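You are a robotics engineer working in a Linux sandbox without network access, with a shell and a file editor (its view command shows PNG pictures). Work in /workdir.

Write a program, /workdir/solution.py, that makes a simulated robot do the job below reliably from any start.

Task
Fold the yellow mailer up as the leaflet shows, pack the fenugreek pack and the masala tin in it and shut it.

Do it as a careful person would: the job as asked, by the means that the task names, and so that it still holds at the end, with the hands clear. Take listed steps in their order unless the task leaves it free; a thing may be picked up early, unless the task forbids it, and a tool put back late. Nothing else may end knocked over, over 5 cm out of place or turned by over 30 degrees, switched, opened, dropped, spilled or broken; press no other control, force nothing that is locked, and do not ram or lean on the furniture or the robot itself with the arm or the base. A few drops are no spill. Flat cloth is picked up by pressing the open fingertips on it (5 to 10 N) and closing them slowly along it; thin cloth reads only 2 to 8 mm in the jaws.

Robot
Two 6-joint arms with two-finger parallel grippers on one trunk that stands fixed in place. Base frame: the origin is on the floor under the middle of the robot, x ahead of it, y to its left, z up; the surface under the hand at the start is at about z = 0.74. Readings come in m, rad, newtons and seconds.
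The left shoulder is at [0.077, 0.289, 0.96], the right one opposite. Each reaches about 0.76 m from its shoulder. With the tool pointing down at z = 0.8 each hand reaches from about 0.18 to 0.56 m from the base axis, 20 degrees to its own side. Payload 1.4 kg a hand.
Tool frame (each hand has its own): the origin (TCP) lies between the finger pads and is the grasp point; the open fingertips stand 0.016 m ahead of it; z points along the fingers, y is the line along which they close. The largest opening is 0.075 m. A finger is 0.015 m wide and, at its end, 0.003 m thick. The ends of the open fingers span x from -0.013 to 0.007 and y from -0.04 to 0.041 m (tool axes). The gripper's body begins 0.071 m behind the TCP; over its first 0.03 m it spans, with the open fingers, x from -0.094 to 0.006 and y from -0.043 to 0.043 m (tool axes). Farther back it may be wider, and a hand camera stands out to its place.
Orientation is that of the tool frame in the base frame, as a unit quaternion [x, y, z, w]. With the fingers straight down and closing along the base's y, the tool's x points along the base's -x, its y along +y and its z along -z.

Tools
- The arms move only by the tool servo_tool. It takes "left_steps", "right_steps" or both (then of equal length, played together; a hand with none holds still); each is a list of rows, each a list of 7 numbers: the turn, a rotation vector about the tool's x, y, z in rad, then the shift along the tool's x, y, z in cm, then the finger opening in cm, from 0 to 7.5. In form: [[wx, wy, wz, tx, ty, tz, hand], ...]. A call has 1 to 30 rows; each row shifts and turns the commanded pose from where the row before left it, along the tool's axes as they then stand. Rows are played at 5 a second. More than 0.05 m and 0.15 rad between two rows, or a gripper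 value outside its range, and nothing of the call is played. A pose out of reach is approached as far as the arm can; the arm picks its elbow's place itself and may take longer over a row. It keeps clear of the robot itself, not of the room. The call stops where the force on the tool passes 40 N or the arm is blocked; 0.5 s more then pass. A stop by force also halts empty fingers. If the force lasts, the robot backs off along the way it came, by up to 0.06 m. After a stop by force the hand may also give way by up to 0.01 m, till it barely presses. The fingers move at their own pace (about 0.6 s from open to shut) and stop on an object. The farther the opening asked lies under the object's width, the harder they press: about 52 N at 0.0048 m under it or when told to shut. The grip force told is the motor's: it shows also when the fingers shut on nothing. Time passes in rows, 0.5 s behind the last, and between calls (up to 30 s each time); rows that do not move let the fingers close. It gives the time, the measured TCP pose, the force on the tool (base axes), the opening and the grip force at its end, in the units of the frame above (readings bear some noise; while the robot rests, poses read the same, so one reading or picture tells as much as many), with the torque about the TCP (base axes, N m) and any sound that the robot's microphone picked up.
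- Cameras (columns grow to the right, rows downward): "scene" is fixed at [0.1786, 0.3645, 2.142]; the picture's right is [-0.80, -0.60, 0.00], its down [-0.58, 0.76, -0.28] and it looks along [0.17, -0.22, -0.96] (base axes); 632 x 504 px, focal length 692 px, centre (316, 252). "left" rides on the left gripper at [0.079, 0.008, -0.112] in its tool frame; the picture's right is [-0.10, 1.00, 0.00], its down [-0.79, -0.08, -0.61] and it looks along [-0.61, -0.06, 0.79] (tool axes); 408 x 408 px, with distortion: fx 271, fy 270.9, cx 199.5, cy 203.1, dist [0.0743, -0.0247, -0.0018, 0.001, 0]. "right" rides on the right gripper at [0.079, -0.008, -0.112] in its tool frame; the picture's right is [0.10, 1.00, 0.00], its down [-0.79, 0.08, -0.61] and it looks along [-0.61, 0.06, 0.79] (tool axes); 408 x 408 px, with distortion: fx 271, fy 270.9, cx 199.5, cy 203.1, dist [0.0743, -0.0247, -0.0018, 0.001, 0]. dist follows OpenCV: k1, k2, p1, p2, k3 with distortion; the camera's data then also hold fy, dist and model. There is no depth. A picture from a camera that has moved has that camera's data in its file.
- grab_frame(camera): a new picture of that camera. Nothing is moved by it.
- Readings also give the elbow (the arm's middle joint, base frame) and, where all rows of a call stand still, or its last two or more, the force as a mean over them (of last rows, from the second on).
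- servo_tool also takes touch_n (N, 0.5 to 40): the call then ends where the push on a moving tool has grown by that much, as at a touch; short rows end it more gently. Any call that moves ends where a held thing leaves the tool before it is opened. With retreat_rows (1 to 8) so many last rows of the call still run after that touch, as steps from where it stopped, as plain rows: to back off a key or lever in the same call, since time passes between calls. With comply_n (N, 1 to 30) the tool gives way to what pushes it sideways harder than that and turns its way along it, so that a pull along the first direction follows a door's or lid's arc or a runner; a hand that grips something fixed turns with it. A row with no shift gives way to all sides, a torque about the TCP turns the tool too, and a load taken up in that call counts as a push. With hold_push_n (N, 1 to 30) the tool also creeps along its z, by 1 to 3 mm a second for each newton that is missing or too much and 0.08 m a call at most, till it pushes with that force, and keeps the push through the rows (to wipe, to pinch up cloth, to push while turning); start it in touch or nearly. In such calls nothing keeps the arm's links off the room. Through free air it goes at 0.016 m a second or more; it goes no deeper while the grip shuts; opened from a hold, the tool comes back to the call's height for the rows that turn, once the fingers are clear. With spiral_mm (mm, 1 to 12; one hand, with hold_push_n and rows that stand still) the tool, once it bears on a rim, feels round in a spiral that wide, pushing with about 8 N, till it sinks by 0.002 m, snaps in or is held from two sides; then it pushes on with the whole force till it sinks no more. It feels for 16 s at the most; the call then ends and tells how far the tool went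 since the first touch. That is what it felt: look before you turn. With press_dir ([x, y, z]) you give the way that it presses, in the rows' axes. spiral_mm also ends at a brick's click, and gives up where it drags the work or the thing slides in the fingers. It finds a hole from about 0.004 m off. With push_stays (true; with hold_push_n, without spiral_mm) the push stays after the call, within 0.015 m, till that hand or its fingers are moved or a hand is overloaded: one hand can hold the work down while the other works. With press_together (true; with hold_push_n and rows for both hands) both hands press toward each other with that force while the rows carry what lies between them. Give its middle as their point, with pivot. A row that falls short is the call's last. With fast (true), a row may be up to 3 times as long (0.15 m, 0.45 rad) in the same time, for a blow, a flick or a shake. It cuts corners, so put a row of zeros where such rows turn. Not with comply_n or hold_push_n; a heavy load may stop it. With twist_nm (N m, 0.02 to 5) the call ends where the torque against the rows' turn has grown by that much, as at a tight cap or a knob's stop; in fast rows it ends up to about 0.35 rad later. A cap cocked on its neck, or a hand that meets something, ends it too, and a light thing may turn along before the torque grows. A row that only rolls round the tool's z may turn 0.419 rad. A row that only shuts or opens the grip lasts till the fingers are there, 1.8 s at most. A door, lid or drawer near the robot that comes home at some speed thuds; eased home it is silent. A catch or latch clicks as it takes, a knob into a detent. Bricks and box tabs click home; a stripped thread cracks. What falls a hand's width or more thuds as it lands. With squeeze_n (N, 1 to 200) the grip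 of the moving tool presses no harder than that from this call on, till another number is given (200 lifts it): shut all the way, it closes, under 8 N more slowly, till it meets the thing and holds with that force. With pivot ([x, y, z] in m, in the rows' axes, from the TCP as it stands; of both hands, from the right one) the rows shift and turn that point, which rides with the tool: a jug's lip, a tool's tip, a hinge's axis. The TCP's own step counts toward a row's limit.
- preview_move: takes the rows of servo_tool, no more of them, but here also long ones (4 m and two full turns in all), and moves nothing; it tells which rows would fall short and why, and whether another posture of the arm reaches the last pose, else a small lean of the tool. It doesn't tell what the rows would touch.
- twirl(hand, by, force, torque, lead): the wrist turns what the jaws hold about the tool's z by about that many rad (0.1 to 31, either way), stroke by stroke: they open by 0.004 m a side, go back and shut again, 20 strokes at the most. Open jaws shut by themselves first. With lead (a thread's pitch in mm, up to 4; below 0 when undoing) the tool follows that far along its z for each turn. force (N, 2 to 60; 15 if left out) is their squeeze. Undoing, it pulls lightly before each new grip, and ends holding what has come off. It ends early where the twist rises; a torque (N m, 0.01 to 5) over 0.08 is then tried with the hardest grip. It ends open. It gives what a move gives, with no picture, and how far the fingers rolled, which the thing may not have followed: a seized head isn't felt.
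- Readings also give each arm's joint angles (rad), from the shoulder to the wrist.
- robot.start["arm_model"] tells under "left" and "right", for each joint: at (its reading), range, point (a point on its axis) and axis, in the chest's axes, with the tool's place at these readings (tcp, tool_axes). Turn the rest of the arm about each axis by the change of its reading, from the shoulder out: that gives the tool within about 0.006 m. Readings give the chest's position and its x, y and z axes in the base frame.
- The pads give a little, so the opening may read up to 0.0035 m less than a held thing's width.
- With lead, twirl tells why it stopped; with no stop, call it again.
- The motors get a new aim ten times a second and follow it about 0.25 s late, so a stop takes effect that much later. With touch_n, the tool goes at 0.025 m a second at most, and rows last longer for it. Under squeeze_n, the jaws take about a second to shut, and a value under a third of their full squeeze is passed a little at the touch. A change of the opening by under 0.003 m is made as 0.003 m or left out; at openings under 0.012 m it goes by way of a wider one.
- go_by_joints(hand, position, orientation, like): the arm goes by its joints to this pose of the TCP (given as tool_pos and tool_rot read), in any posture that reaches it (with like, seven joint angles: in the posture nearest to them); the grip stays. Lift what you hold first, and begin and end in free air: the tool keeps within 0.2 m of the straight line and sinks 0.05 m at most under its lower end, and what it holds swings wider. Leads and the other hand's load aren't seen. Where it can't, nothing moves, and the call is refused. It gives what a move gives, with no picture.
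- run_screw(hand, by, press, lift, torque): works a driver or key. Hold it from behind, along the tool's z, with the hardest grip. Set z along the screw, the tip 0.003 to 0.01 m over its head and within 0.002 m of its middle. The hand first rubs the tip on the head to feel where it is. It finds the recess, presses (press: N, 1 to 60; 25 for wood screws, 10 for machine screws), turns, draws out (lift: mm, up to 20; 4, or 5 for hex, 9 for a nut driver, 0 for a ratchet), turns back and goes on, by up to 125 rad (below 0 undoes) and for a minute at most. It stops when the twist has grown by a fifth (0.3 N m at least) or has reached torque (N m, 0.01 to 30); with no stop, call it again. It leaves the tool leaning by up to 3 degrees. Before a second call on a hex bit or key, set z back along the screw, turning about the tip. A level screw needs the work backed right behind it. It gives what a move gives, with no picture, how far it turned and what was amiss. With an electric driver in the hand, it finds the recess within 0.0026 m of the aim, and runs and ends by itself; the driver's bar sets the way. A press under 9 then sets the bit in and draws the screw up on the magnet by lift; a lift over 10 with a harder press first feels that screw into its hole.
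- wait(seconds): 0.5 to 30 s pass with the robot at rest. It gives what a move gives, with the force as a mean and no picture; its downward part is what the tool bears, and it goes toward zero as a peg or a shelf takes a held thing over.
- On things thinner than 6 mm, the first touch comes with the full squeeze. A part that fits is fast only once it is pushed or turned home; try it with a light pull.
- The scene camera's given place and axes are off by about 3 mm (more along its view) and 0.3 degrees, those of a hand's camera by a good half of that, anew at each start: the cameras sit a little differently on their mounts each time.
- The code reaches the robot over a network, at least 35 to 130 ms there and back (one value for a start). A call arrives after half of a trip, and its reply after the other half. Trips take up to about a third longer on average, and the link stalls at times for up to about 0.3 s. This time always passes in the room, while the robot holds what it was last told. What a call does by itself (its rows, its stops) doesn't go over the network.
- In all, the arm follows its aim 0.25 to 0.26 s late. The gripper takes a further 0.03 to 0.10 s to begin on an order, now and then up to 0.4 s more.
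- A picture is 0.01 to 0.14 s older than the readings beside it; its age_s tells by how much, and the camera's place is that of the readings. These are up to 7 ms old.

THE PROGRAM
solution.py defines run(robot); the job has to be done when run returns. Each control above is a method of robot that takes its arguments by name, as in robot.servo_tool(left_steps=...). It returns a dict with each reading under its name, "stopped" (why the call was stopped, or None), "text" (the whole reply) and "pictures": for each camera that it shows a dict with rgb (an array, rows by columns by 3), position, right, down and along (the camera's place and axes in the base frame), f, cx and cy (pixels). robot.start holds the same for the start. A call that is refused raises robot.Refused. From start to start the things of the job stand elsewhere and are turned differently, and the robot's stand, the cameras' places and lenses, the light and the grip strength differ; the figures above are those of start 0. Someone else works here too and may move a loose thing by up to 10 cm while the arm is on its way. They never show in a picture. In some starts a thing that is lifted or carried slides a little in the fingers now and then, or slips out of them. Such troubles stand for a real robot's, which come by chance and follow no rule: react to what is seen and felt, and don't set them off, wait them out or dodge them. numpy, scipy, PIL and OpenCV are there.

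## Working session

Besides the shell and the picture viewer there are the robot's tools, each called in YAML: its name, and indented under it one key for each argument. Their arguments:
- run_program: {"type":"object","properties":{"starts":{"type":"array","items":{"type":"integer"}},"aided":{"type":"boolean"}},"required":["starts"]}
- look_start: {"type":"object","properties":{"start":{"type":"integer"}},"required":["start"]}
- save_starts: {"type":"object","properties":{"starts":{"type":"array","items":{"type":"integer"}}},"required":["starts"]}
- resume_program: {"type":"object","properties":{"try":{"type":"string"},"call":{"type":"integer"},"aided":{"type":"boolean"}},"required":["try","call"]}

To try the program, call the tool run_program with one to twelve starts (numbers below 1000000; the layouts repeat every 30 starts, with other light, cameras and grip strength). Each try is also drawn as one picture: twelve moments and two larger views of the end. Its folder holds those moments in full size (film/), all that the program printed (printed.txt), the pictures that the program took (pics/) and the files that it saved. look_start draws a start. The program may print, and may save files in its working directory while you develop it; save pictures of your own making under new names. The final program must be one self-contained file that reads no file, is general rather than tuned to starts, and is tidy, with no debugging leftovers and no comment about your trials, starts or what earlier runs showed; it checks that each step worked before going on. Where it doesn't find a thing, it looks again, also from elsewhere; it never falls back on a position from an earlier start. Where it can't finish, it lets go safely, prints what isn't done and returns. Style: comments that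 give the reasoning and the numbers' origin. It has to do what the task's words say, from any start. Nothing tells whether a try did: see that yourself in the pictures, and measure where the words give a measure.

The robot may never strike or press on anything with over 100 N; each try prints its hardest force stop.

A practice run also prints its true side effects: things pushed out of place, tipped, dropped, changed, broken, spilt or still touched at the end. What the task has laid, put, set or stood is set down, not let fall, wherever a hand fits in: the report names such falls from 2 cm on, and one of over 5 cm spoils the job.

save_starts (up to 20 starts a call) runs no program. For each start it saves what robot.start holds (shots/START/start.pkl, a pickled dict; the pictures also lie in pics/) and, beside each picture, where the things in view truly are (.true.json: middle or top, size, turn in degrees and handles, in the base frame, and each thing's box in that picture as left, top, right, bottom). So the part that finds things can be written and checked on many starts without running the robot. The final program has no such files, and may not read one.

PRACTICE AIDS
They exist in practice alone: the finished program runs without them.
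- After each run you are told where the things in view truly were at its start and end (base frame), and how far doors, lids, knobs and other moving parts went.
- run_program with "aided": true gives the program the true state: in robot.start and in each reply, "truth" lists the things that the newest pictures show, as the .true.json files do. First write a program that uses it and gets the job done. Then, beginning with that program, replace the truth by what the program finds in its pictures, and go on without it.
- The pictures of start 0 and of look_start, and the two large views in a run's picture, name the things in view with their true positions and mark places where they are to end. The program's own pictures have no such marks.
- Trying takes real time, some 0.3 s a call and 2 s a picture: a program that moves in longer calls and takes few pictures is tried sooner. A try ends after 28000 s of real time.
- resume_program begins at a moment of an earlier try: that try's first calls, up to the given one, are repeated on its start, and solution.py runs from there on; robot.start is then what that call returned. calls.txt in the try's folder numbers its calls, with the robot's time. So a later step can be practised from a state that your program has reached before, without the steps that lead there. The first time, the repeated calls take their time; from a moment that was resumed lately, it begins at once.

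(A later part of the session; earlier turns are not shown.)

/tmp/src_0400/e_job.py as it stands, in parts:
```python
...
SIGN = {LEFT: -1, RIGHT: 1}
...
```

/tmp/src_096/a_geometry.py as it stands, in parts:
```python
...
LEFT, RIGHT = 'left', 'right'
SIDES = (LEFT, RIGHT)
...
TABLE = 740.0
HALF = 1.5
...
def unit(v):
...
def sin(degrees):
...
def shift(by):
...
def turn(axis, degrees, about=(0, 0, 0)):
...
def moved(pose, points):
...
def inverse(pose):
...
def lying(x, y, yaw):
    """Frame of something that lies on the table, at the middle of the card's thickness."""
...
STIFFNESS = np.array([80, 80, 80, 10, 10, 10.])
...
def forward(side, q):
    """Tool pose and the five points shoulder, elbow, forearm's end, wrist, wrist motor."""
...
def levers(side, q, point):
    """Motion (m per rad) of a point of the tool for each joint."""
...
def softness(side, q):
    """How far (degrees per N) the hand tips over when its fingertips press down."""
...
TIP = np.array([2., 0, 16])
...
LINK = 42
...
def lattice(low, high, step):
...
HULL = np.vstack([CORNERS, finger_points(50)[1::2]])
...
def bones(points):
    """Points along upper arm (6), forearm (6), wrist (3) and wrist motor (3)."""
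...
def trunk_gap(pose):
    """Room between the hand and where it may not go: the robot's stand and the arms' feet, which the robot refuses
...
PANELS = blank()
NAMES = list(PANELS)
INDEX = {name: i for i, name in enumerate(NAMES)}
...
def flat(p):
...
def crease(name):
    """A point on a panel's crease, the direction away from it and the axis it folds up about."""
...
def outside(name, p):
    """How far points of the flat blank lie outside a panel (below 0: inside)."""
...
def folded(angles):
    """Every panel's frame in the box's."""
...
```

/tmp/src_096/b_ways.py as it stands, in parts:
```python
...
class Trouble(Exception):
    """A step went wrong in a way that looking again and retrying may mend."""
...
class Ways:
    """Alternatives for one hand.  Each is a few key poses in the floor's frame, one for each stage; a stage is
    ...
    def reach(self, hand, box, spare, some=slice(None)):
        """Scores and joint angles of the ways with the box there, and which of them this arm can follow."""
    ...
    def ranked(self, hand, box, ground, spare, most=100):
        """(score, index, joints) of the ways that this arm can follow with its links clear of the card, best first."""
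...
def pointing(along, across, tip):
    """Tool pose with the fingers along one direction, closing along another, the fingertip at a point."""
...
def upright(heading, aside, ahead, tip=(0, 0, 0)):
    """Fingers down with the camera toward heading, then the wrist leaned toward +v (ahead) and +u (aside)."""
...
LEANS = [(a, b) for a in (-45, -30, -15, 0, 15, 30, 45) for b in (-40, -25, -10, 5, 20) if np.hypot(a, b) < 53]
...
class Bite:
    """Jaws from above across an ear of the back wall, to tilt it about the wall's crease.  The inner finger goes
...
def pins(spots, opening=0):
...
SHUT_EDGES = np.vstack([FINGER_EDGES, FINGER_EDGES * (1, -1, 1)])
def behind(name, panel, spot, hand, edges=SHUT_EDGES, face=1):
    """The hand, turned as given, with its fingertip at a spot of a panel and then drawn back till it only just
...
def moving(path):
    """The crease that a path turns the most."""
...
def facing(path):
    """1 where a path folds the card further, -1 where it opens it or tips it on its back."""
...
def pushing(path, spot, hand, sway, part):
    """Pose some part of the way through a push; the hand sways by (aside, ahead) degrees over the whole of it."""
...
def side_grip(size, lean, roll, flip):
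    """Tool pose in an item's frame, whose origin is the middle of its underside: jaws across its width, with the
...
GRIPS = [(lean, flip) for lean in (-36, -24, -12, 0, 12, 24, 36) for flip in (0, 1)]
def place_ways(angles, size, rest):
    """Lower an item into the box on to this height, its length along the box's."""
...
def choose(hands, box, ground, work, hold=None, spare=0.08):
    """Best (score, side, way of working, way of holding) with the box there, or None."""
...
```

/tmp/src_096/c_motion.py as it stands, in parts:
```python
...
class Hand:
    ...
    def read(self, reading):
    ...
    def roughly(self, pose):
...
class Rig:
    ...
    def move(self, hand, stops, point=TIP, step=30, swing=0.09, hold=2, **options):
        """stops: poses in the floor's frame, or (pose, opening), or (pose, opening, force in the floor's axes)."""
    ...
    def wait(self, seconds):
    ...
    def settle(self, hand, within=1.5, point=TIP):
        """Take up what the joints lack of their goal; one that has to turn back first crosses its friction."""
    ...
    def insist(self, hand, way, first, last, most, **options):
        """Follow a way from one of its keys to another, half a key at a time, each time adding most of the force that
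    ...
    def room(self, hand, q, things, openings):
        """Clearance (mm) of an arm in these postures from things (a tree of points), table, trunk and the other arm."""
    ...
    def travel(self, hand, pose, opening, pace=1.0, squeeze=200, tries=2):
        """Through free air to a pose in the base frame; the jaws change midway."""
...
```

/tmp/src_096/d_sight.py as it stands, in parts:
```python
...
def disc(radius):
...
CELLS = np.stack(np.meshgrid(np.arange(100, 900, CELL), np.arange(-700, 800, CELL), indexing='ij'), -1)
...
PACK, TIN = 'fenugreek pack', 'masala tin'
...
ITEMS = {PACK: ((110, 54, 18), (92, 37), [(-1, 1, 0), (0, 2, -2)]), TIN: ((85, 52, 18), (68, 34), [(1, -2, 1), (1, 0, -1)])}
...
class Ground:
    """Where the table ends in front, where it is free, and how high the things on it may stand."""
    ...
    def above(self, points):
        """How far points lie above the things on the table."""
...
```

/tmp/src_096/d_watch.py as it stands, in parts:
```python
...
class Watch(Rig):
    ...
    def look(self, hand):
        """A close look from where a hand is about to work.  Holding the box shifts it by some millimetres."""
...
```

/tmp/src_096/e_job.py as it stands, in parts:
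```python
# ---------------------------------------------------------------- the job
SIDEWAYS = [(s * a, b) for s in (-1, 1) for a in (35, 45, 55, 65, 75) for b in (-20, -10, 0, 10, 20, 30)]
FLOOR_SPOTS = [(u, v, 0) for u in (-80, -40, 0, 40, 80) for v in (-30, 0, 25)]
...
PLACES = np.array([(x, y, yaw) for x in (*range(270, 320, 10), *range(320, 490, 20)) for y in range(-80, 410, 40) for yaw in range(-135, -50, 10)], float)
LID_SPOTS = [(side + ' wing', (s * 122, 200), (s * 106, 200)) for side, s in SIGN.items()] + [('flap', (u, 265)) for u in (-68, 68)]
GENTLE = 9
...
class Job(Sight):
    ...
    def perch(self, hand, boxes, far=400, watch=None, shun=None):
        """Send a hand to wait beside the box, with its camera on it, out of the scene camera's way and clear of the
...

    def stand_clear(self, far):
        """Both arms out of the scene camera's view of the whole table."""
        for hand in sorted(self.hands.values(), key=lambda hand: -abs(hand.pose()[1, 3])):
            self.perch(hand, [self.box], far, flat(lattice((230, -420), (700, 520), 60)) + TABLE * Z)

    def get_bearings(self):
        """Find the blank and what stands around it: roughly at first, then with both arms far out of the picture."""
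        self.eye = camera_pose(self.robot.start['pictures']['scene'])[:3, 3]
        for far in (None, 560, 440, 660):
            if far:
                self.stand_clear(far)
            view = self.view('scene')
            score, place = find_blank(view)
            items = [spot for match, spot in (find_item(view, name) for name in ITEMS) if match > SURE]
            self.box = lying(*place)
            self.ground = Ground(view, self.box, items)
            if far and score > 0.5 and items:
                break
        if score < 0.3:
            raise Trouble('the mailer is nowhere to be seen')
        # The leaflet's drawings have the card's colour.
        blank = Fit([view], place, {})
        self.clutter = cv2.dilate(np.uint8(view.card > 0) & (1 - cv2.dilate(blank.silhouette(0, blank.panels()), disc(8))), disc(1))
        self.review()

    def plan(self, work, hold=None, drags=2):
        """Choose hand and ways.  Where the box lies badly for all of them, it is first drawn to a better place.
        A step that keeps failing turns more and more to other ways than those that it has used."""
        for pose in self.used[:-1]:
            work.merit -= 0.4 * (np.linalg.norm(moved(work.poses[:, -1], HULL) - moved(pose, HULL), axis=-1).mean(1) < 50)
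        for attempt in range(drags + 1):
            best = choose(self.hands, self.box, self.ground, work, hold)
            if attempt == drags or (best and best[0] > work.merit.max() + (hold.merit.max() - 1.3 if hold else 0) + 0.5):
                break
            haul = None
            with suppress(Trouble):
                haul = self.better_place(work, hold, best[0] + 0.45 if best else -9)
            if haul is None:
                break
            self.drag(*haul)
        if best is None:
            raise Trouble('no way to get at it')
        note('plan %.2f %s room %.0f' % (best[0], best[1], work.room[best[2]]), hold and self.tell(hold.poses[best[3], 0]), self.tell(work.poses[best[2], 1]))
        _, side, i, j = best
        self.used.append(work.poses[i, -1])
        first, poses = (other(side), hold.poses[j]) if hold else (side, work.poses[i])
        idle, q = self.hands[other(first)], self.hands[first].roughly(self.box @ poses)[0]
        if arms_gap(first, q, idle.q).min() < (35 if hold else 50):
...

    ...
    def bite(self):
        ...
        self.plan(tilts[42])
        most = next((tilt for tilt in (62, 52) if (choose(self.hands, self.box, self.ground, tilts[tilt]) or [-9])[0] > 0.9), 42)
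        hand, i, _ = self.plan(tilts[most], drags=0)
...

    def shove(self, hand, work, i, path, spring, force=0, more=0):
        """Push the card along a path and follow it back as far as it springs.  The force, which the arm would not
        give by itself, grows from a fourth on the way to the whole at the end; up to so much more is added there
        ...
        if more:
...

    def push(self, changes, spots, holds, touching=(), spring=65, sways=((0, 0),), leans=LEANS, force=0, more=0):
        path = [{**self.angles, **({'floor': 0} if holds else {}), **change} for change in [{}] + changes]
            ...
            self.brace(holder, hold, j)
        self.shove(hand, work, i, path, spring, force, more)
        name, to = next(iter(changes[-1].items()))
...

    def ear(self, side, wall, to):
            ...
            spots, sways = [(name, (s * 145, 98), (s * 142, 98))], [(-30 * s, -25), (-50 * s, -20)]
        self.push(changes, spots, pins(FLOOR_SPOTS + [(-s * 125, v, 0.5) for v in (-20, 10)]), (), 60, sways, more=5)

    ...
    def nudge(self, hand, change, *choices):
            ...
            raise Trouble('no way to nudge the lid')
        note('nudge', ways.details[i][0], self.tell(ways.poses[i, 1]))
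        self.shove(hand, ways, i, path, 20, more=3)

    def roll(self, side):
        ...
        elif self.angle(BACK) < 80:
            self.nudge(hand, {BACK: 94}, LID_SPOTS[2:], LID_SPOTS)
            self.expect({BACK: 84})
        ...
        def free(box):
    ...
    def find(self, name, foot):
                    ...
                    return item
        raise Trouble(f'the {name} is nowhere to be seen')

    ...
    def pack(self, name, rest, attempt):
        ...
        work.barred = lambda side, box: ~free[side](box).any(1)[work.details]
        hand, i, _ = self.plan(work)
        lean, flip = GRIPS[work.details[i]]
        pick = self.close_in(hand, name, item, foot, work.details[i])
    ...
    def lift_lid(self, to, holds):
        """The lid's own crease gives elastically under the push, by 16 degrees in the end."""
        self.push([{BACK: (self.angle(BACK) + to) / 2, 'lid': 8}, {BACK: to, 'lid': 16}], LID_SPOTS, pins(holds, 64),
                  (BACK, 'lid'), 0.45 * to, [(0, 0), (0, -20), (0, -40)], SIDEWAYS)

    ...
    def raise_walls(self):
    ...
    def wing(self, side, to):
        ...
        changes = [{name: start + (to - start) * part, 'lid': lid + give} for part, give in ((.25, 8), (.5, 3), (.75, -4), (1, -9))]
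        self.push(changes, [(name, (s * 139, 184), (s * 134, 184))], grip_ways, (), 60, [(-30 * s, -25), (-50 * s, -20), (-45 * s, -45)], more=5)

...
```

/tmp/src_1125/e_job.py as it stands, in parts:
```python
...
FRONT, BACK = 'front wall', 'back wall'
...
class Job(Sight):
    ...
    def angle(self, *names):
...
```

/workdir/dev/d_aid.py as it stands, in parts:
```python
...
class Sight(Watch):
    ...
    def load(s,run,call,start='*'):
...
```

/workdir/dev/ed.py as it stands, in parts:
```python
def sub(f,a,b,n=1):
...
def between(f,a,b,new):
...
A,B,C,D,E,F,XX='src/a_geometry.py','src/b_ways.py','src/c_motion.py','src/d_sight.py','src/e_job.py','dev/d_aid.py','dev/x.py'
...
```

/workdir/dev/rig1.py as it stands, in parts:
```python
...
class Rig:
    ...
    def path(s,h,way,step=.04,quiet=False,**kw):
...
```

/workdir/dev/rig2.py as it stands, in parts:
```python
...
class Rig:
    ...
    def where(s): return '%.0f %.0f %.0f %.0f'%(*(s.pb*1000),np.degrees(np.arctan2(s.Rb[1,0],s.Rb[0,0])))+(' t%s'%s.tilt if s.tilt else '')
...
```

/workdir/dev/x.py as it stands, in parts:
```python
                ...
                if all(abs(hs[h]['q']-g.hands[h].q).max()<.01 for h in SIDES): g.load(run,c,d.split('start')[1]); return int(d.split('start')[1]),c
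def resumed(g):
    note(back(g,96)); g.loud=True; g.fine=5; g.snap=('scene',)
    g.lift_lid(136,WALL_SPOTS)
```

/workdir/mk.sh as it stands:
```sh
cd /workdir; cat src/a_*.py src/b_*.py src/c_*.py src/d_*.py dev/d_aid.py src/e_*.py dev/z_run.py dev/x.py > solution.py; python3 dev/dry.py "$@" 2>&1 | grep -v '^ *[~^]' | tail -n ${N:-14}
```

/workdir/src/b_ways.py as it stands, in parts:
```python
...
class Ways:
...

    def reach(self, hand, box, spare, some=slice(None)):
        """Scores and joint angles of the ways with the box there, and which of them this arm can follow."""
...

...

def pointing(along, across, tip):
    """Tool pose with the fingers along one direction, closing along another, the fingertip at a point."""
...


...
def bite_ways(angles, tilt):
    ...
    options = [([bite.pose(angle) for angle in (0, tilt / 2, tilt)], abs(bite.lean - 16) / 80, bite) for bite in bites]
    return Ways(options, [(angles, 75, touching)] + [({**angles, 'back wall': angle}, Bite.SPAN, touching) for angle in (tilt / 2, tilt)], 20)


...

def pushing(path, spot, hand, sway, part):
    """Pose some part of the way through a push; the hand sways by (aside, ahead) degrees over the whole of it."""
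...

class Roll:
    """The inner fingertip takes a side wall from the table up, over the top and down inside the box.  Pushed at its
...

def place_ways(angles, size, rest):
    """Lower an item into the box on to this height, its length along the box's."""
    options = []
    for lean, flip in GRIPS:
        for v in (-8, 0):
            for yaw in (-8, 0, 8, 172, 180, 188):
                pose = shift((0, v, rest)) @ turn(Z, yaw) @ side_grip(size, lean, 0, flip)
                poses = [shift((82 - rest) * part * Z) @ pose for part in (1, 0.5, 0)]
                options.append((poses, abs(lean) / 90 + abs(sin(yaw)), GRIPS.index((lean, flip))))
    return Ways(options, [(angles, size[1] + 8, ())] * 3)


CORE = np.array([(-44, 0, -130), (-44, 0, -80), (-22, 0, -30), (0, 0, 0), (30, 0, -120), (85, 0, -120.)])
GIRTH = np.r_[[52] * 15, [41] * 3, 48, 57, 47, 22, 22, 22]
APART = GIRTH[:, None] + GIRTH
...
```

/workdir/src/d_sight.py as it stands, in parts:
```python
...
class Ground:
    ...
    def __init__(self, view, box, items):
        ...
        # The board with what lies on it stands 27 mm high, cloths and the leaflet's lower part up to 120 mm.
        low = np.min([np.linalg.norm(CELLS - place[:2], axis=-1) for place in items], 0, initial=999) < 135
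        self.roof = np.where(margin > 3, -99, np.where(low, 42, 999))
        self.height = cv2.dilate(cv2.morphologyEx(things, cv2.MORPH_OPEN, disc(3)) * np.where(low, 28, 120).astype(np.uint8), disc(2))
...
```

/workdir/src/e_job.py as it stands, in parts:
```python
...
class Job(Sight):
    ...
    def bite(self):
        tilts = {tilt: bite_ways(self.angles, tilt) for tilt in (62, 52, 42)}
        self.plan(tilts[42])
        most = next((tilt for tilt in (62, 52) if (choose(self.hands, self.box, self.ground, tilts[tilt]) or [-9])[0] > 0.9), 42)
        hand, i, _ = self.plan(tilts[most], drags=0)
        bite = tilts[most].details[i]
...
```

```bash
cd /workdir; cat dev/ed.py; cat > /tmp/e1.py <<'E'
exec(open('dev/ed.py').read())
between(B,"    def reach(self, hand, box, spare","def pointing(",'''    def ranked(self, hand, box, ground, spare, most=100, some=slice(None)):
        """(score, index, joints) of the ways that this arm can follow with its links clear of the card, best first."""
        side, poses = hand.side, box @ self.poses[some]
        q, margin = hand.roughly(poses)
        margin = np.minimum(margin, 0.08 + (trunk_gap(poses) - 5 - self.press * 0.7) / 120).min(-1)
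        score = self.merit[some] + np.minimum(margin, 0.35) / 0.35
        good = (margin > spare) & (abs(np.diff(q, axis=1)).max((1, 2), initial=0) < 1.7)
        if self.barred and good.any():
            good &= ~self.barred(side, box)[some]
        if self.press:
            score -= np.maximum(softness(side, q[:, 0]) * 16 - 8, 0) / 10
            good &= moved(poses[:, 0], TIP + np.outer((-1, 1), Y) * self.stages[0][1] / 2)[..., 0].min(-1) > ground.edge + 12
        if not good.any():
            return []
        good = np.flatnonzero(good)[np.argsort(-score[good])[:most]]
        aimed = forward(side, q[good] - levers(side, q[good], TIP)[..., 2] * self.press / STIFFNESS)[0]
        good = good[(ground.above(moved(poses[good], HULL)).min((1, 2)) > 3) & (trunk_gap(aimed).min(-1) > 12)]
        links = moved(inverse(box), bones(forward(side, q[good])[1])[..., 8:, :])
        gap = np.min([tree.query(links[:, i], distance_upper_bound=LINK + 20)[0].min(-1)
                      for i, tree in enumerate(self.trees)], 0) - LINK
        score[good] -= 0.9 * (np.maximum(20 - gap, 0) / 20) ** 2
        return [(score[i], i, q[i]) for i in sorted(good[gap > 0], key=lambda i: -score[i])]

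    def hope(self, hand, box, ground):
        """A quick guess at the best score, from a sample of the ways."""
        some = np.argsort(-self.merit)[::len(self.merit) // 100 + 1]
        return max((way[0] for way in self.ranked(hand, box, ground, 0.13, 25, some)), default=-9)


''')
sub(B,"({**angles, 'back wall': angle}, Bite.SPAN","({**angles, 'floor': 0, 'back wall': angle}, Bite.SPAN")
between(B,"def pushing(path","class Roll:",'''class Push:
    """Shut fingers push the card through a list of states, with a key for every 40 degrees.  spot: a panel and the
    (u, v) where they bear at first, and later.  The hand sways by (aside, ahead) degrees over the whole way."""

    def __init__(self, path, spot, hand, sway):
        self.path, self.spot, self.hand, self.sway = path, spot, hand, sway
        self.keys = abs(path[-1][moving(path)] - path[0][moving(path)]) / 40

    def at(self, step):
        """Pose, opening, the panel's axes and state at a key, or between two."""
        part = min(step / self.keys, 1)
        name, first, later, state = self.spot[0], np.array(self.spot[1]), np.array(self.spot[-1]), between(self.path, part)
        hand, panel = turn(Y, self.sway[0] * part) @ turn(X, -self.sway[1] * part) @ self.hand, folded(state)[INDEX[name]]
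        return behind(name, panel, first + (later - first) * min(4 * part, 1), hand, face=facing(self.path)), 0, panel[:3, :3], state


def push_ways(path, spots, touching=(), sways=((0, 0),), leans=LEANS):
    states = [between(path, part) for part in np.linspace(0, 1, 7)]
    hands = np.array([upright(heading, *lean) for heading in range(0, 360, 30) for lean in leans])
    options, face, (hinge, out, _) = [], facing(path), crease(moving(path))
    for spot in spots:
        name, (root, outward, _) = spot[0], crease(spot[0])
        panels = np.array([folded(state)[INDEX[name]] for state in states])
        normals = face * panels[:, :3, 2]
        for sway in sways:
            push = Push(path, spot, hands, sway)
            poses = np.stack([push.at(step)[0] for step in np.linspace(0, push.keys, 7)], 1)
            # Fingers that have to move along their own length towards the wrist would only slide off the edge.
            slip = -(poses[..., :3, 2] * normals).sum(-1).min(1)
            # Where the shaft bears on the panel's edge instead of the tip on its face, the push has other levers.
            aloof = -(face * moved(inverse(panels) @ poses, TIP)[:, :3, 2]).min(1)
            local = moved(inverse(panels) @ poses, SHUT_EDGES)
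            bearing = (outside(name, local) < 0) & (face * local[..., 2] > -HALF - 2)
            # Close to the crease it would take more force than the soft arm gives; but a wing or flap that is only to
            # pass the push on to the lid stays straight that way.
            lever = np.where(bearing, abs((local - hinge) @ out), 999)[:, 3:].min((1, 2)) / abs((flat(spot[-1]) - hinge) @ out)
            bend = np.where(bearing, (local - root) @ outward, 0).max((1, 2)) * (PANELS[name][0] == 'lid' and name != moving(path))
            cost = (1 + poses[..., 2, 2].mean(1)) / 2 + np.maximum(slip - 0.3, 0) + np.maximum(aloof - 8, 0) / 12 \\
                + 2 * np.maximum(0.75 - lever, 0) + np.maximum(bend - 25, 0) / 40 + np.hypot(*sway) / 300
            # The fingers come in along their length, so far behind the card.
            for gap, more in ((16, 0), (9, 0.3)):
                clear = shift(-gap * normals[0]) @ poses[:, :1]
                way = np.concatenate([clear @ shift(-45 * Z), clear, poses], 1)
                good = (slip < 0.9) & (moved(way, TIP)[..., 2].min(1) > 2)
                options += [(way[i], cost[i] + more, Push(path, spot, hands[i], sway)) for i in np.flatnonzero(good)]
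    names = {spot[0] for spot in spots}
    return Ways(options, [(path[0], 0, ()), (path[0], 0, names)] + [(state, 0, (*names, *touching)) for state in states])


''')
between(B,"def place_ways(","CORE = ",'''def place_ways(angles, size, rest):
    """Lower an item into the box on to this height, its length along the box's.  Set down on its front edge first, it
    lets the wrist keep farther from the lid."""
    options = []
    for lean, flip in GRIPS:
        for v, tilt in ((-8, 0), (0, 0), (0, 6), (6, 6), (6, 12), (12, 12)):
            for yaw in (-8, 0, 8, 172, 180, 188):
                pose = shift((0, v, rest + sin(tilt) * size[1] / 2)) @ turn(X, tilt) @ turn(Z, yaw) @ side_grip(size, lean, 0, flip)
                poses = [shift((82 - rest) * part * Z) @ pose for part in (1, 0.5, 0)]
                options.append((poses, abs(lean) / 90 + abs(sin(yaw)) + tilt / 40, GRIPS.index((lean, flip))))
    return Ways(options, [(angles, size[1] + 8, ())] * 3)


''')
between(E,"    def shove(","    def push(",'''    def shove(self, hand, work, i, spring, force=0, most=0):
        """Push the card along its path and follow it back as far as it springs.  A force, which the arm would not give
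        by itself, grows from a fourth on the way to the whole at the end; or up to the most is added as it is lacking."""
        push = work.details[i]
        self.travel(hand, self.box @ work.poses[i, 0], 0)
        self.look(hand)
        self.move(hand, [work.poses[i, 0]], hold=1)
        self.settle(hand, 2.5)
        self.move(hand, [work.poses[i, 1], work.poses[i, 2]], step=15, hold=0)
        self.loose |= {moving(push.path), push.spot[0]}
        steps = np.linspace(0, push.keys, int(push.keys * 5) + 2)
        arc, _, axes, _ = zip(*map(push.at, steps))
        normals = facing(push.path) * np.array(axes)[..., 2]
        if most:
            self.insist(hand, push, 0, push.keys + 1.5, most)
        else:
            self.move(hand, [(pose, 0, force * min(step / push.keys, 0.25) * normal) for pose, step, normal in zip(arc, steps, normals)], step=14)
            self.move(hand, [(arc[-1], 0, force * part * unit(normals[-1] - 0.3 * Z)) for part in np.minimum(np.arange(0.25, 2, 0.1), 1)])
        back = [pose for pose, step in zip(arc, steps) if (push.keys - step) * 40 < spring + 15][::-1]
        self.move(hand, back + [back[-1] @ shift(-45 * Z)], hold=0)

''')
sub(E,"force=0, more=0):\n        path","force=0, most=0):\n        path")
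sub(E,"self.shove(hand, work, i, path, spring, force, more)","self.shove(hand, work, i, spring, force, most)")
sub(E,"60, sways, more=5)","60, sways, most=6)")
sub(E,"(-45 * s, -45)], more=5)","(-45 * s, -45)], most=6)")
sub(E,"self.shove(hand, ways, i, path, 20, more=3)","self.shove(hand, ways, i, 20, most=3)")
sub(E,"note('nudge', ways.details[i][0],","note('nudge', ways.details[i].spot,")
sub(E,"(s * 139, 184), (s * 134, 184)","(s * 136, 188), (s * 134, 186)")
sub(E,"for b in (-20, -10, 0, 10, 20, 30)]","for b in (-20, -10, 0, 10, 20, 32, 45)]")
between(E,"LID_SPOTS = ","GENTLE","""WING_SPOTS = [(side + ' wing', (s * u, v), (s * later, v)) for side, s in SIGN.items() for u, later, v in ((122, 106, 200), (112, 100, 216))]
FLAP_SPOTS = [('flap', (u, v)) for u in (-68, 68) for v in (252, 265)]
""")
sub(E,"LID_SPOTS, pins(holds, 64)","WING_SPOTS + FLAP_SPOTS, pins(holds, 64)")
sub(E,"LID_SPOTS[2:], LID_SPOTS)","FLAP_SPOTS, WING_SPOTS)")
sub(E,"def plan(self, work, hold=None, drags=2):","def plan(self, work, hold=None, drags=2, enough=9):")
sub(E,"best[0] > work.merit.max() + (hold.merit.max() - 1.3 if hold else 0) + 0.5)","best[0] > min(work.merit.max() + (hold.merit.max() - 1.3 if hold else 0) + 0.5, enough))")
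sub(E,"""        hand, i, _ = self.plan(work)
        lean, flip""","""        hand, i, _ = self.plan(work, enough=0.9)
        lean, flip""")
between(E,"        for far in (None, 560, 440, 660):\n            if far:\n                self.stand_clear(far)\n            for camera","        raise Trouble(f'the {name} is nowhere",'''        for far, y in ((None, 0), (440, -200), (560, 0), (400, -350), (660, 200)):
            if far:
                self.stand_clear(far, lying(360, y, -90))
            for camera in ('scene', RIGHT, LEFT):
                if (item := self.spot(name, camera, foot)) is not None:
                    return item
''')
between(E,"    def stand_clear(","    def get_bearings",'''    def stand_clear(self, far, *toward):
        """Both arms out of the scene camera's view of the whole table."""
        for hand in sorted(self.hands.values(), key=lambda hand: -abs(hand.pose()[1, 3])):
            self.perch(hand, [self.box, *toward], far, flat(lattice((230, -420), (700, 520), 60)) + TABLE * Z)

''')
sub(D,"""        low = np.min([np.linalg.norm(CELLS - place[:2], axis=-1) for place in items], 0, initial=999) < 135
""","""        far = np.min([np.linalg.norm(CELLS - place[:2], axis=-1) for place in items] + [np.full(free.shape, 999)], 0)
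        labels = cv2.connectedComponents(cv2.dilate(things, disc(3)))[1]
        low = far < np.where(np.isin(labels, labels[far < 20]), 200, 135)
""")
E
python3 /tmp/e1.py; cat > /tmp/base.py <<'E'
exec(open('/workdir/dev/lab.py').read())
def note(*a): print(*a)
Sight=Watch
exec(open('/workdir/src/e_job.py').read())
def tell(P): z=-P[:3,2]; return '[%.0f %.0f %.0f h%.0f l%.0f,%.0f]'%(*moved(P,TIP),np.degrees(np.arctan2(P[1,0],P[0,0])),np.degrees(np.arcsin(z[0])),np.degrees(np.arcsin(z[1])))
def job(run,start,call):
    fs=sorted(int(os.path.basename(f)[:-4]) for f in glob.glob('/workdir/runs/%03d_start%d/st/[0-9]*.pkl'%(run,start))); call=max(c for c in fs if c<=call)
    d,H,a,box,t=state(run,start,call)
    g=Job.__new__(Job); g.__dict__.update(d); g.hands=H; g.ground=Ground.__new__(Ground); g.ground.__dict__.update(pickle.load(open('/workdir/runs/%03d_start%d/st/ground.pkl'%(run,start),'rb'))); g.tell=tell; g.truth=t
    return g
E
cat > /tmp/t1.py <<'E'
exec(open('/tmp/base.py').read())
g=job(96,48,421); w=place_ways(g.angles,ITEMS[PACK][0],HALF); print(len(w.poses))
for x in (330,420):
    for yaw in range(-135,-70,15):
        print(x,yaw,' '.join('%4.1f'%r[0][0] if (r:=w.ranked(g.hands[RIGHT],lying(x,y,yaw),g.ground,.08)) else '   -' for y in range(-40,330,40)))
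for wing in (0,37):
    a={**dict.fromkeys(NAMES,0),BACK:24,FRONT:77,'right wing':wing}; path=[a,{**a,BACK:80,'lid':8},{**a,BACK:136,'lid':16}]
    t=time.time(); w=push_ways(path,WING_SPOTS+FLAP_SPOTS,(BACK,'lid'),[(0,0),(0,-20),(0,-40)],SIDEWAYS); print('wing',wing,len(w.poses),time.time()-t)
    for sp in WING_SPOTS[2:]+FLAP_SPOTS[2:]: print(sp,max([m for m,d in zip(w.merit,w.details) if d.spot==sp],default=None))
    for pl in ((400,190,-113),(420,160,-90),(350,100,-70),(450,300,-120)):
        for side in SIDES:
            r=w.ranked(g.hands[side],lying(*pl),g.ground,.08)
            if r: i=r[0][1]; print(' ',pl,side,'%.2f'%r[0][0],w.details[i].spot,w.details[i].sway,tell(w.poses[i,1]),tell(w.poses[i,2]),w.room[i].round())
    t=time.time(); [w.hope(g.hands[RIGHT],lying(*p),g.ground) for p in PLACES[::10]]; print('hope',time.time()-t)
E
python3 /tmp/t1.py
```

```text
def sub(f,a,b,n=1):
    s=open(f).read(); assert s.count(a)>=1,(f,a); open(f,'w').write(s.replace(a,b) if n==0 else s.replace(a,b,n))
def between(f,a,b,new):
    s=open(f).read(); i=s.index(a); j=s.index(b,i) if b else len(s); open(f,'w').write(s[:i]+new+s[j:])
A,B,C,D,E,F,XX='src/a_geometry.py','src/b_ways.py','src/c_motion.py','src/d_sight.py','src/e_job.py','dev/d_aid.py','dev/x.py'
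W='src/d_watch.py'
196
330 -135  1.6  1.6  1.4  1.4  1.4  1.0  0.8  0.7    -    -
330 -120  1.5  1.6  1.5  1.4  1.4  1.1  1.1  0.9    -    -
330 -105  1.1  1.2  1.2  1.1  1.2  0.9  1.0  0.8 -0.1    -
330 -90  0.5  0.6  0.8  0.9  0.9  0.9  0.7  0.5 -0.1    -
330 -75    -    -  0.1  0.2  0.3  0.3 -0.0 -0.1    -    -
420 -135  1.0  1.4  1.4  1.1  1.1  0.9  0.8    -    -    -
420 -120  0.9  1.1  1.2  1.0  1.0  0.8  0.8    -    -    -
420 -105  0.7  0.9  0.9  1.0  0.7  0.6  0.6    -    -    -
420 -90 -0.3  0.1  0.3  0.3  0.1  0.0  0.2    -    -    -
420 -75    -    -    -    - -0.7    -    -    -    -    -
wing 0 7726 8.564260959625244
('right wing', (122, 200), (106, 200)) -0.06933441326719425
('right wing', (112, 216), (100, 216)) 0.5565250670012778
('flap', (68, 252)) 0.40423343291340175
('flap', (68, 265)) 0.3530236552115966
  (400, 190, -113) right 1.00 ('right wing', (112, 216), (100, 216)) (0, 0) [112 214 38 h-59 l58,20] [112 207 52 h-59 l58,20] 15.0
  (420, 160, -90) left -3.49 ('left wing', (-122, 200), (-106, 200)) (0, 0) [-122 204 20 h-93 l-50,-20] [-122 201 28 h-93 l-50,-20] 7.0
  (420, 160, -90) right -2.31 ('right wing', (122, 200), (106, 200)) (0, 0) [122 202 26 h-108 l58,-20] [122 198 34 h-108 l58,-20] 8.0
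  (350, 100, -70) left -0.04 ('left wing', (-112, 216), (-100, 216)) (0, 0) [-112 217 32 h-74 l-44,10] [-112 210 46 h-74 l-44,10] 10.0
  (450, 300, -120) left -1.97 ('flap', (68, 252)) (0, 0) [68 250 45 h-107 l50,-20] [68 246 53 h-107 l50,-20] 2.0
  (450, 300, -120) right 0.61 ('right wing', (112, 216), (100, 216)) (0, 0) [112 216 34 h-81 l63,10] [112 209 48 h-81 l63,10] 11.0
hope 0.3982529640197754
wing 37 10026 9.478512525558472
('right wing', (122, 200), (106, 200)) 0.6985077048116386
('right wing', (112, 216), (100, 216)) 0.822494989483161
('flap', (68, 252)) 0.47219009918170063
('flap', (68, 265)) 0.43988139494734946
  (400, 190, -113) right 1.59 ('right wing', (112, 216), (100, 216)) (0, 0) [124 206 55 h-36 l50,20] [114 201 66 h-36 l50,20] 14.0
  (420, 160, -90) left -3.49 ('left wing', (-122, 200), (-106, 200)) (0, 0) [-122 204 20 h-93 l-50,-20] [-122 201 28 h-93 l-50,-20] 7.0
  (420, 160, -90) right 1.08 ('right wing', (122, 200), (106, 200)) (0, 0) [128 187 58 h-91 l72,-10] [119 182 69 h-91 l72,-10] 12.0
  (350, 100, -70) left -0.04 ('left wing', (-112, 216), (-100, 216)) (0, 0) [-112 217 32 h-74 l-44,10] [-112 210 46 h-74 l-44,10] 10.0
  (350, 100, -70) right -0.19 ('right wing', (122, 200), (106, 200)) (0, 0) [129 188 57 h-147 l42,-20] [123 185 64 h-147 l42,-20] 15.0
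  (450, 300, -120) left 0.84 ('right wing', (122, 200), (106, 200)) (0, 0) [132 189 54 h-123 l50,-20] [122 184 66 h-123 l50,-20] 15.0
  (450, 300, -120) right 1.78 ('right wing', (112, 216), (100, 216)) (0, 0) [121 205 58 h-64 l54,10] [111 200 70 h-64 l54,10] 13.0
hope 0.45723509788513184
```

```bash
cd /workdir; cat > /tmp/e2.py <<'E'
exec(open('dev/ed.py').read())
sub(B,"""            bend = np.where(bearing, (local - root) @ outward, 0).max((1, 2)) * (PANELS[name][0] == 'lid' and name != moving(path))
""","""            bend = np.where(bearing, (local - root) @ outward, 0).max((1, 2)) + 2 * abs(path[0][name])
            bend *= PANELS[name][0] == 'lid' and name != moving(path)
""")
between(XX,"def resumed",None,"""def resumed(g):
    note(back(g,96)); g.loud=True; Job.verbose=True
    g.raise_walls()
""")
sub(E,"""        most = next((tilt for tilt in (62, 52) if (choose(self.hands, self.box, self.ground, tilts[tilt]) or [-9])[0] > 0.9), 42)""",
"""        least = 0.2 if self.angle(BACK) > 5 else 0.9
        most = next((tilt for tilt in (62, 52) if (choose(self.hands, self.box, self.ground, tilts[tilt]) or [-9])[0] > least), 42)""")
E
python3 /tmp/e2.py; sed -n '/def bite(self)/,/def fold(/p' src/e_job.py | tail -14; G='^zz' H=40 W=120 sh v.sh 096 43; grep -n "lid not lifted 0" -B2 -A3 runs/096_start44/out.txt runs/096_start45/out.txt | cut -c1-150; grep -n "wing not folded 0" -B1 runs/096_start5[23]/out.txt | cut -c1-150
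```

```text
                    break
            # The inner finger may stick in the cut: the outer one, now on top of the card, levers it out.
            self.move(hand, [(bite.pose(0), Bite.SPAN - 10, -6 * Z), (bite.pose(-9, 4), None, -10 * Z), bite.pose(-9, 8), (bite.pose(0, 28), 75)], hold=0)
        else:
            raise Trouble('the jaws got no hold')
        self.wait(2)
        back = bite.pose(most - 24)
        self.move(hand, [(back, None, -6 * Z)], swing=0.07, hold=0, squeeze_n=28)
        self.move(hand, [back, (back, hand.width + 4)], hold=2)
        self.move(hand, [back @ shift(-14 * Z), (bite.pose(most - 30, 45), 75)], hold=0)
        self.expect({BACK: sprung(most)})
        self.review()

    def fold(self, name, path, entry, holds, back, press=0):
#### 43
8 == t=13 [284.7 258.7 -91. ] q86  
-- back wall not lifted 0
 engaged -0.5 55.5
18 l 118 77 20 F 0 -5 24 w55 BW=42 RBE=-4
 levered 42 55.2
20 l 116 88 11 F -0 -4 11 w56 BW=18 RBE=-0
21 l 117 100 19 F 0 -0 -1 w59 B(1 4 1) tilt2 BW=16 ROW=-3
22 l 122 102 54 F 0 -0 -1 w74 B(8 -0 1) tilt9 B=9 BW=13 ROW=0
27 == t=45 [284.3 248.5 -90.1] q95 tilt12 B=12 
-- back wall not lifted 1
TROUBLE the card leaves no room for the hand
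33 == t=51 [284.1 248.2 -90.1] q89 tilt12 
-- back wall not lifted 2
TROUBLE the card leaves no room for the hand
38 == t=55 [284.1 248.2 -90.1] q89 tilt12 
-- back wall not lifted 3
TROUBLE the card leaves no room for the hand
43 == t=59 [284.  248.2 -90.1] q90 tilt12 
-- back wall not lifted 4
TROUBLE the card leaves no room for the hand
48 == t=63 [284.  248.1 -90.1] q90 tilt12 
-- back wall not lifted 5
TROUBLE the card leaves no room for the hand
53 == t=67 [283.9 248.1 -90.1] q89 tilt12 
-- back wall not lifted 6
TROUBLE the card leaves no room for the hand
58 == t=71 [284.  248.1 -90.1] q90 tilt12 
-- back wall not lifted 7
TROUBLE the card leaves no room for the hand
63 == t=75 [283.9 248.  -90.1] q89 tilt12 
TROUBLE back wall not lifted
runs/096_start44/out.txt-47-118 r 66 -74 69 F -6 -1 -0 w44 B(5 5 -0) FW=81
runs/096_start44/out.txt-48-124 == t=219 [ 447.1  272.3 -124.8] q79  
runs/096_start44/out.txt:49:-- lid not lifted 0
runs/096_start44/out.txt-50--- lift_lid 136
runs/096_start44/out.txt-51-drag [ 447.1  272.3 -124.8] [ 380.  280. -115.]
runs/096_start44/out.txt-52-127 look l [0.4 4.8 1.1] q53 of 128
--
runs/096_start45/out.txt-38-75 r 86 -75 82 F -5 1 1 w44 B(15 -18 2) tilt23 B=23 FW=78
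runs/096_start45/out.txt-39-80 == t=157 [ 396.2  197.8 -112.7] q87 tilt23 
runs/096_start45/out.txt:40:-- lid not lifted 0
runs/096_start45/out.txt-41--- lift_lid 136
runs/096_start45/out.txt-42-plan 0.45 right room 11 [-190 -18 1 h-15 l-15,4] [121 199 31 h-59 l58,20]
runs/096_start45/out.txt-43-82 l -188 -20 5 F -1 0 3 w64 B=0
runs/096_start52/out.txt-244-469 == t=975 [ 299.8   44.  -125.3] q93   f m
runs/096_start52/out.txt:245:-- right wing not folded 0
--
runs/096_start52/out.txt-256-500 == t=1042 [350.   48.5 -74.3] q88   f m
runs/096_start52/out.txt:257:-- left wing not folded 0
--
runs/096_start53/out.txt-237-450 == t=907 [ 364.8    6.9 -124.2] q80   f m
runs/096_start53/out.txt:238:-- right wing not folded 0
--
runs/096_start53/out.txt-265-505 == t=1039 [ 348.9   29.7 -120. ] q81 L=-1  f m
runs/096_start53/out.txt:266:-- left wing not folded 0
```

```bash
cd /workdir; cat > /tmp/e3.py <<'E'
exec(open('dev/ed.py').read())
between(E,"        self.plan(tilts[42])","        hand, i, _ = self.plan(tilts[most], drags=0)",'''        again = self.angle(BACK) > 5
        with suppress(Trouble):
            self.plan(tilts[52 if again else 42])
        scores = {tilt: (choose(self.hands, self.box, self.ground, tilts[tilt]) or [-9])[0] for tilt in (62, 52)}
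        most = next((tilt for tilt in scores if scores[tilt] > (0.2 if again else 0.9)), 42)
''')
sub(E,"""            raise Trouble('the jaws got no hold')
        self.wait(2)""","""            raise Trouble('the jaws got no hold')
        self.wait(6)""")
E
python3 /tmp/e3.py; N=30 sh mk.sh 14
```

```text
-- left wall not lifted 0
drag [ 480.  320. -115.] [440. 200. -85.]
plan 1.88 left room 13 [66 -72 80 h2 l15,-9] [-226 -28 4 h-79 l-46,-15]
-- right wall not locked 0
drag [440. 200. -85.] [400. 200. -75.]
plan 0.29 right room 7 [-86 -71 78 h178 l-30,-3] [184 -28 69 h-113 l37,-31]
nudge ('flap', (68, 265)) [68 141 191 h-83 l65,-20]
-- left wall not locked 0
drag [400. 200. -75.] [400. 200. -95.]
plan 1.21 left room 10 [74 -65 76 h3 l45,-2] [-184 -28 69 h-67 l-37,-31]
nudge ('left wing', (-134, 195)) [-134 53 134 h0 l-0,-10]
-- fenugreek pack not packed 0
drag [400. 200. -95.] [ 340.  200. -105.]
plan 1.12 right room 7 [0 6 48 h3 l24,-5]
 holds 54.0
-- masala tin not packed 0
plan 1.56 right room 12 [0 -0 56 h3 l24,-5]
 holds 54.0
-- right wing not folded 0
plan 0.44 right room 8 [-51 -64 80 h-1 l-15,-3] [136 87 127 h-118 l44,-10]
-- left wing not folded 0
drag [ 340.  200. -105.] [360. 200. -95.]
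plan 1.25 left room 13 [74 -64 76 h3 l45,-2] [-136 87 127 h35 l-29,-10]
-- flap not bent 0
plan 0.87 right room 16 [-71 -64 79 h178 l-30,-3] [44 60 223 h1 l45,-1]
-- lid not shut 0
drag [360. 200. -95.] [400. 200. -55.]
plan 1.58 left room 15 [0 56 218 h180 l-20,-1]
DONE
dry ok 1172 s sim, 125 s cpu
```

resume_program:
  try: "096_start44"
  call: 124
  aided: true

```text
start 44: the program ran to its end; ended at 338 s after 47 calls; force stops 0; side effects: none; picture: runs/099_start44/film.png
truly, at the start (base frame, m): yellow mailer middle [0.415, 0.345, 0.741], turned -95.0 degrees; fenugreek pack middle [0.427, 0.004, 0.758], turned 14.0 degrees; yellow mailer inside top [0.419, 0.344, 0.743], turned -95.0 degrees; masala tin middle [0.45, -0.087, 0.758], turned 14.0 degrees; yellow mailer front wall middle [0.323, 0.353, 0.741], turned to 0.0 degrees (shut 90.0, open 0.0); yellow mailer right front ear middle [0.312, 0.226, 0.741], turned to -0.0 degrees (shut 90.0, open 0.0); yellow mailer left front ear middle [0.336, 0.48, 0.741], turned to -0.0 degrees (shut 90.0, open 0.0); yellow mailer right outer wall middle [0.403, 0.21, 0.741], turned to 0.0 degrees (shut 90.0, open 0.0); yellow mailer left outer wall middle [0.428, 0.479, 0.741], turned to 0.0 degrees (shut 90.0, open 0.0); yellow mailer back wall middle [0.508, 0.336, 0.741], turned to -0.0 degrees (shut 90.0, open 0.0); yellow mailer right wall top middle [0.4, 0.176, 0.741], turned to 0.0 degrees (shut 90.0, open 0.0); yellow mailer left wall top middle [0.431, 0.514, 0.741], turned to 0.0 degrees (shut 90.0, open 0.0); yellow mailer right back ear middle [0.495, 0.209, 0.741], turned to 0.0 degrees (shut 90.0, open 0.0); yellow mailer right inner wall middle [0.396, 0.142, 0.741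], turned to 0.0 degrees (shut 90.0, open 0.0); yellow mailer left back ear middle [0.519, 0.463, 0.741], turned to 0.0 degrees (shut 90.0, open 0.0); yellow mailer left inner wall middle [0.434, 0.548, 0.741], turned to 0.0 degrees (shut 90.0, open 0.0)
truly, at the end (base frame, m): yellow mailer middle [0.377, 0.238, 0.742], turned -135.0 degrees; fenugreek pack middle [0.427, 0.004, 0.758], turned 14.0 degrees; yellow mailer inside top [0.38, 0.235, 0.743], turned -135.0 degrees; masala tin middle [0.45, -0.087, 0.758], turned 14.0 degrees; bamboo board middle [0.439, -0.041, 0.744], turned 14.0 degrees; yellow mailer front wall middle [0.33, 0.285, 0.772], turned to 79.4 degrees (shut 90.0, open 0.0); yellow mailer right lid wing middle [0.344, 0.107, 0.865], turned to 1.4 degrees (shut 90.0, open 0.0); yellow mailer left front ear middle [0.42, 0.375, 0.771], turned to -1.1 degrees (shut 90.0, open 0.0); yellow mailer right back ear middle [0.336, 0.099, 0.771], turned to -10.6 degrees (shut 90.0, open 0.0); yellow mailer tuck flap middle [0.43, 0.184, 0.952], turned to 0.1 degrees (shut 90.0, open 0.0); yellow mailer lid middle [0.427, 0.188, 0.864], turned to 0.9 degrees (shut 90.0, open 0.0); yellow mailer right front ear middle [0.239, 0.195, 0.771], turned to -1.1 degrees (shut 90.0, open 0.0); yellow mailer left lid wing middle [0.508, 0.27, 0.865], turned to 0.0 degrees (shut 90.0, open 0.0); yellow mailer left outer wall middle [0.473, 0.333, 0.742], turned to -0.0 degrees (shut 90.0, open 0.0); yellow mailer back wall middle [0.422, 0.192, 0.773], turned to 85.7 degrees (shut 90.0, open 0.0); yellow mailer left wall top middle [0.497, 0.358, 0.742], turned to 0.1 degrees (shut 90.0, open 0.0)
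truly, parts that move: yellow mailer front wall turns from 90 (shut) to 0 (open) degrees: 0 at the start, 0 to 140 on the way, 79.4 at the end; yellow mailer right front ear turns from 90 (shut) to 0 (open) degrees: -0 at the start, -7.8 to 0.9 on the way, -1.1 at the end; yellow mailer left front ear turns from 90 (shut) to 0 (open) degrees: -0 at the start, -7.8 to 1.2 on the way, -1.1 at the end; yellow mailer right outer wall turns from 90 (shut) to 0 (open) degrees: 0 at the start, 0 to 2.1 on the way, 0 at the end; yellow mailer left outer wall turns from 90 (shut) to 0 (open) degrees: 0 at the start, -5.1 to 0.8 on the way, -0 at the end; yellow mailer back wall turns from 90 (shut) to 0 (open) degrees: -0 at the start, -0 to 147.8 on the way, 85.7 at the end; yellow mailer right wall top turns from 90 (shut) to 0 (open) degrees: 0 at the start, 0 to 1.2 on the way, 0.8 at the end; yellow mailer left wall top turns from 90 (shut) to 0 (open) degrees: 0 at the start, -0.1 to 1.5 on the way, 0.1 at the end
```

resume_program:
  try: "096_start45"
  call: 80
  aided: true

```text
start 45: the program ran to its end; ended at 264 s after 41 calls; force stops 0; side effects: none; picture: runs/100_start45/film.png
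truly, at the start (base frame, m): yellow mailer middle [0.386, 0.133, 0.741], turned -69.0 degrees; fenugreek pack middle [0.546, -0.238, 0.758], turned 125.0 degrees; yellow mailer inside top [0.39, 0.134, 0.743], turned -69.0 degrees; masala tin middle [0.623, -0.185, 0.758], turned 125.0 degrees; yellow mailer front wall middle [0.3, 0.099, 0.741], turned to 0.0 degrees (shut 90.0, open 0.0); yellow mailer right front ear middle [0.347, -0.019, 0.741], turned to -0.0 degrees (shut 90.0, open 0.0); yellow mailer left front ear middle [0.255, 0.218, 0.741], turned to -0.0 degrees (shut 90.0, open 0.0); yellow mailer right outer wall middle [0.435, 0.007, 0.741], turned to 0.0 degrees (shut 90.0, open 0.0); yellow mailer left outer wall middle [0.337, 0.259, 0.741], turned to 0.0 degrees (shut 90.0, open 0.0); yellow mailer back wall middle [0.473, 0.167, 0.741], turned to -0.0 degrees (shut 90.0, open 0.0); yellow mailer right wall top middle [0.448, -0.025, 0.741], turned to 0.0 degrees (shut 90.0, open 0.0); yellow mailer left wall top middle [0.325, 0.291, 0.741], turned to 0.0 degrees (shut 90.0, open 0.0); yellow mailer right back ear middle [0.518, 0.047, 0.741], turned to 0.0 degrees (shut 90.0, open 0.0); yellow mailer right inner wall middle [0.461, -0.057, 0.741], turned to 0.0 degrees (shut 90.0, open 0.0); yellow mailer left back ear middle [0.426, 0.285, 0.741], turned to 0.0 degrees (shut 90.0, open 0.0); yellow mailer left inner wall middle [0.312, 0.323, 0.741], turned to 0.0 degrees (shut 90.0, open 0.0)
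truly, at the end (base frame, m): yellow mailer middle [0.394, 0.195, 0.741], turned -113.0 degrees; fenugreek pack middle [0.546, -0.238, 0.758], turned 125.0 degrees; yellow mailer inside top [0.398, 0.193, 0.743], turned -113.0 degrees; masala tin middle [0.623, -0.185, 0.758], turned 125.0 degrees; yellow mailer right lid wing middle [0.413, 0.061, 0.865], turned to 1.5 degrees (shut 90.0, open 0.0); yellow mailer right back ear middle [0.407, 0.051, 0.771], turned to -9.3 degrees (shut 90.0, open 0.0); yellow mailer left front ear middle [0.382, 0.339, 0.771], turned to -1.1 degrees (shut 90.0, open 0.0); yellow mailer left lid wing middle [0.505, 0.273, 0.865], turned to 0.0 degrees (shut 90.0, open 0.0); yellow mailer right inner wall middle [0.313, 0.008, 0.742], turned to 0.3 degrees (shut 90.0, open 0.0); yellow mailer right wall top middle [0.327, 0.039, 0.742], turned to 0.0 degrees (shut 90.0, open 0.0); yellow mailer front wall middle [0.332, 0.222, 0.772], turned to 77.8 degrees (shut 90.0, open 0.0); yellow mailer tuck flap middle [0.465, 0.165, 0.952], turned to 0.0 degrees (shut 90.0, open 0.0); yellow mailer right outer wall middle [0.341, 0.071, 0.742], turned to 0.0 degrees (shut 90.0, open 0.0); bamboo board middle [0.584, -0.212, 0.744], turned 125.0 degrees; yellow mailer lid middle [0.459, 0.167, 0.864], turned to 1.0 degrees (shut 90.0, open 0.0); yellow mailer left outer wall middle [0.448, 0.319, 0.742], turned to 0.0 degrees (shut 90.0, open 0.0)
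truly, parts that move: yellow mailer front wall turns from 90 (shut) to 0 (open) degrees: 0 at the start, 0 to 77.8 on the way, 77.8 at the end; yellow mailer right front ear turns from 90 (shut) to 0 (open) degrees: -0 at the start, -1.1 to -0 on the way, -1.1 at the end; yellow mailer left front ear turns from 90 (shut) to 0 (open) degrees: -0 at the start, -1.1 to -0 on the way, -1.1 at the end; yellow mailer right outer wall turns from 90 (shut) to 0 (open) degrees: 0 at the start, 0 to 0.2 on the way, 0 at the end; yellow mailer left outer wall turns from 90 (shut) to 0 (open) degrees: 0 at the start, 0 to 0 on the way, 0 at the end; yellow mailer back wall turns from 90 (shut) to 0 (open) degrees: -0 at the start, -0 to 147.5 on the way, 85.2 at the end; yellow mailer right wall top turns from 90 (shut) to 0 (open) degrees: 0 at the start, 0 to 0 on the way, 0 at the end; yellow mailer left wall top turns from 90 (shut) to 0 (open) degrees: 0 at the start, -0.2 to 0.4 on the way, -0 at the end
```

```bash
cd /workdir; cut -c1-120 runs/099_start44/out.txt; cut -c1-120 runs/100_start45/out.txt | head -22
```

```text
(44, 124)
-- lid not lifted 0
-- lift_lid 136
plan 0.04 right room 15 [-190 -8 2 h60 l-15,-27] [111 213 40 h-50 l50,32]
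126 l -185 -9 6 F 4 -3 4 w65 FW=81 BW=24
127 l -186 -11 -1 F 2 -3 19 w65 
130 r 144 234 60 F 5 -6 2 w0 
132 r 118 203 38 F -6 5 -3 w0 
134 r 97 -56 101 F -1 1 3 w0 RLW=3 L=9
135 r 97 -57 100 F 1 2 3 w0 
136 r 134 153 141 F -5 3 -2 w0 RLW=2 L=1
137 l -183 -8 13 F -4 1 -2 w65 
142 == t=277 [ 446.6  272.3 -125.1] q92 BW=76 
-- back wall not up 0
drag [ 446.6  272.3 -125.1] [ 380.  240. -135.]
146 l 64 -75 37 F 1 0 1 w46 
147 l 62 -72 37 F 0 1 4 w3 
148 l 118 -113 41 F -1 2 -1 w3 B(66 -34 -8) tilt2 FW=80
149 l 57 -81 88 F 1 1 -1 w44 BW=73
153 == t=301 [ 378.3  241.1 -134.4] q87  
plan 0.50 right room 8 [-177 -8 2 h45 l-22,-22] [82 96 42 h-24 l35,45]
155 l -172 -7 4 F 3 -3 4 w64 
156 l -173 -9 -2 F 3 -2 19 w64 
159 r 111 128 58 F -2 2 -1 w0 
161 settle [[-3,0,3],[2,-1,-2],[0,2,0]]
162 r 84 79 45 F -4 2 -2 w0 
163 r 92 17 34 F 7 8 13 w0 BW=142 RBE=-9 LBE=-10
164 r 94 14 28 F 1 5 13 w0 BW=148 RBE=-27 LBE=-27
165 r 106 108 61 F -4 1 -2 w0 BW=86 RBE=-11 LBE=-11
166 l -175 -6 16 F -3 -0 -1 w64 
171 == t=337 [ 376.6  242.3 -135.2] q85  
(45, 80)
-- lid not lifted 0
-- lift_lid 136
plan 0.14 right room 15 [-190 -18 1 h-15 l-15,4] [111 215 33 h-59 l58,20]
82 l -188 -21 5 F -2 -0 3 w64 FW=78 BW=24
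83 l -191 -20 2 F -0 -2 19 w64 
85 look r [-3.1  1.4  2.4] q58 of 43
86 r 154 226 39 F -2 4 -1 w0 
90 settle [[-4,5,12],[-2,1,5],[2,-4,-4],[2,-4,-6],[-3,2,4]]
91 r 114 202 35 F -4 6 -3 w0 
93 r 97 -57 99 F 0 2 4 w0 RLW=3 L=10
94 r 97 -58 98 F -0 1 2 w0 RBE=-2 LBE=-2
95 r 140 156 142 F -2 4 -1 w0 BW=76 L=1
96 l -188 -22 15 F -1 0 -2 w64 
101 == t=222 [ 394.7  198.7 -113. ] q92  
-- back wall not up 0
plan 0.21 right room 5 [-177 -18 2 h30 l-27,-15] [82 96 43 h-63 l44,32]
103 l -173 -18 7 F 1 -2 3 w64 
104 l -174 -20 3 F 1 -3 22 w63 
107 r 114 116 64 F -3 4 -1 w0 
111 settle [[-1,4,1],[0,3,2],[-1,2,2],[3,-2,-5],[0,0,0]]
112 r 88 74 33 F -4 5 -3 w0 
```

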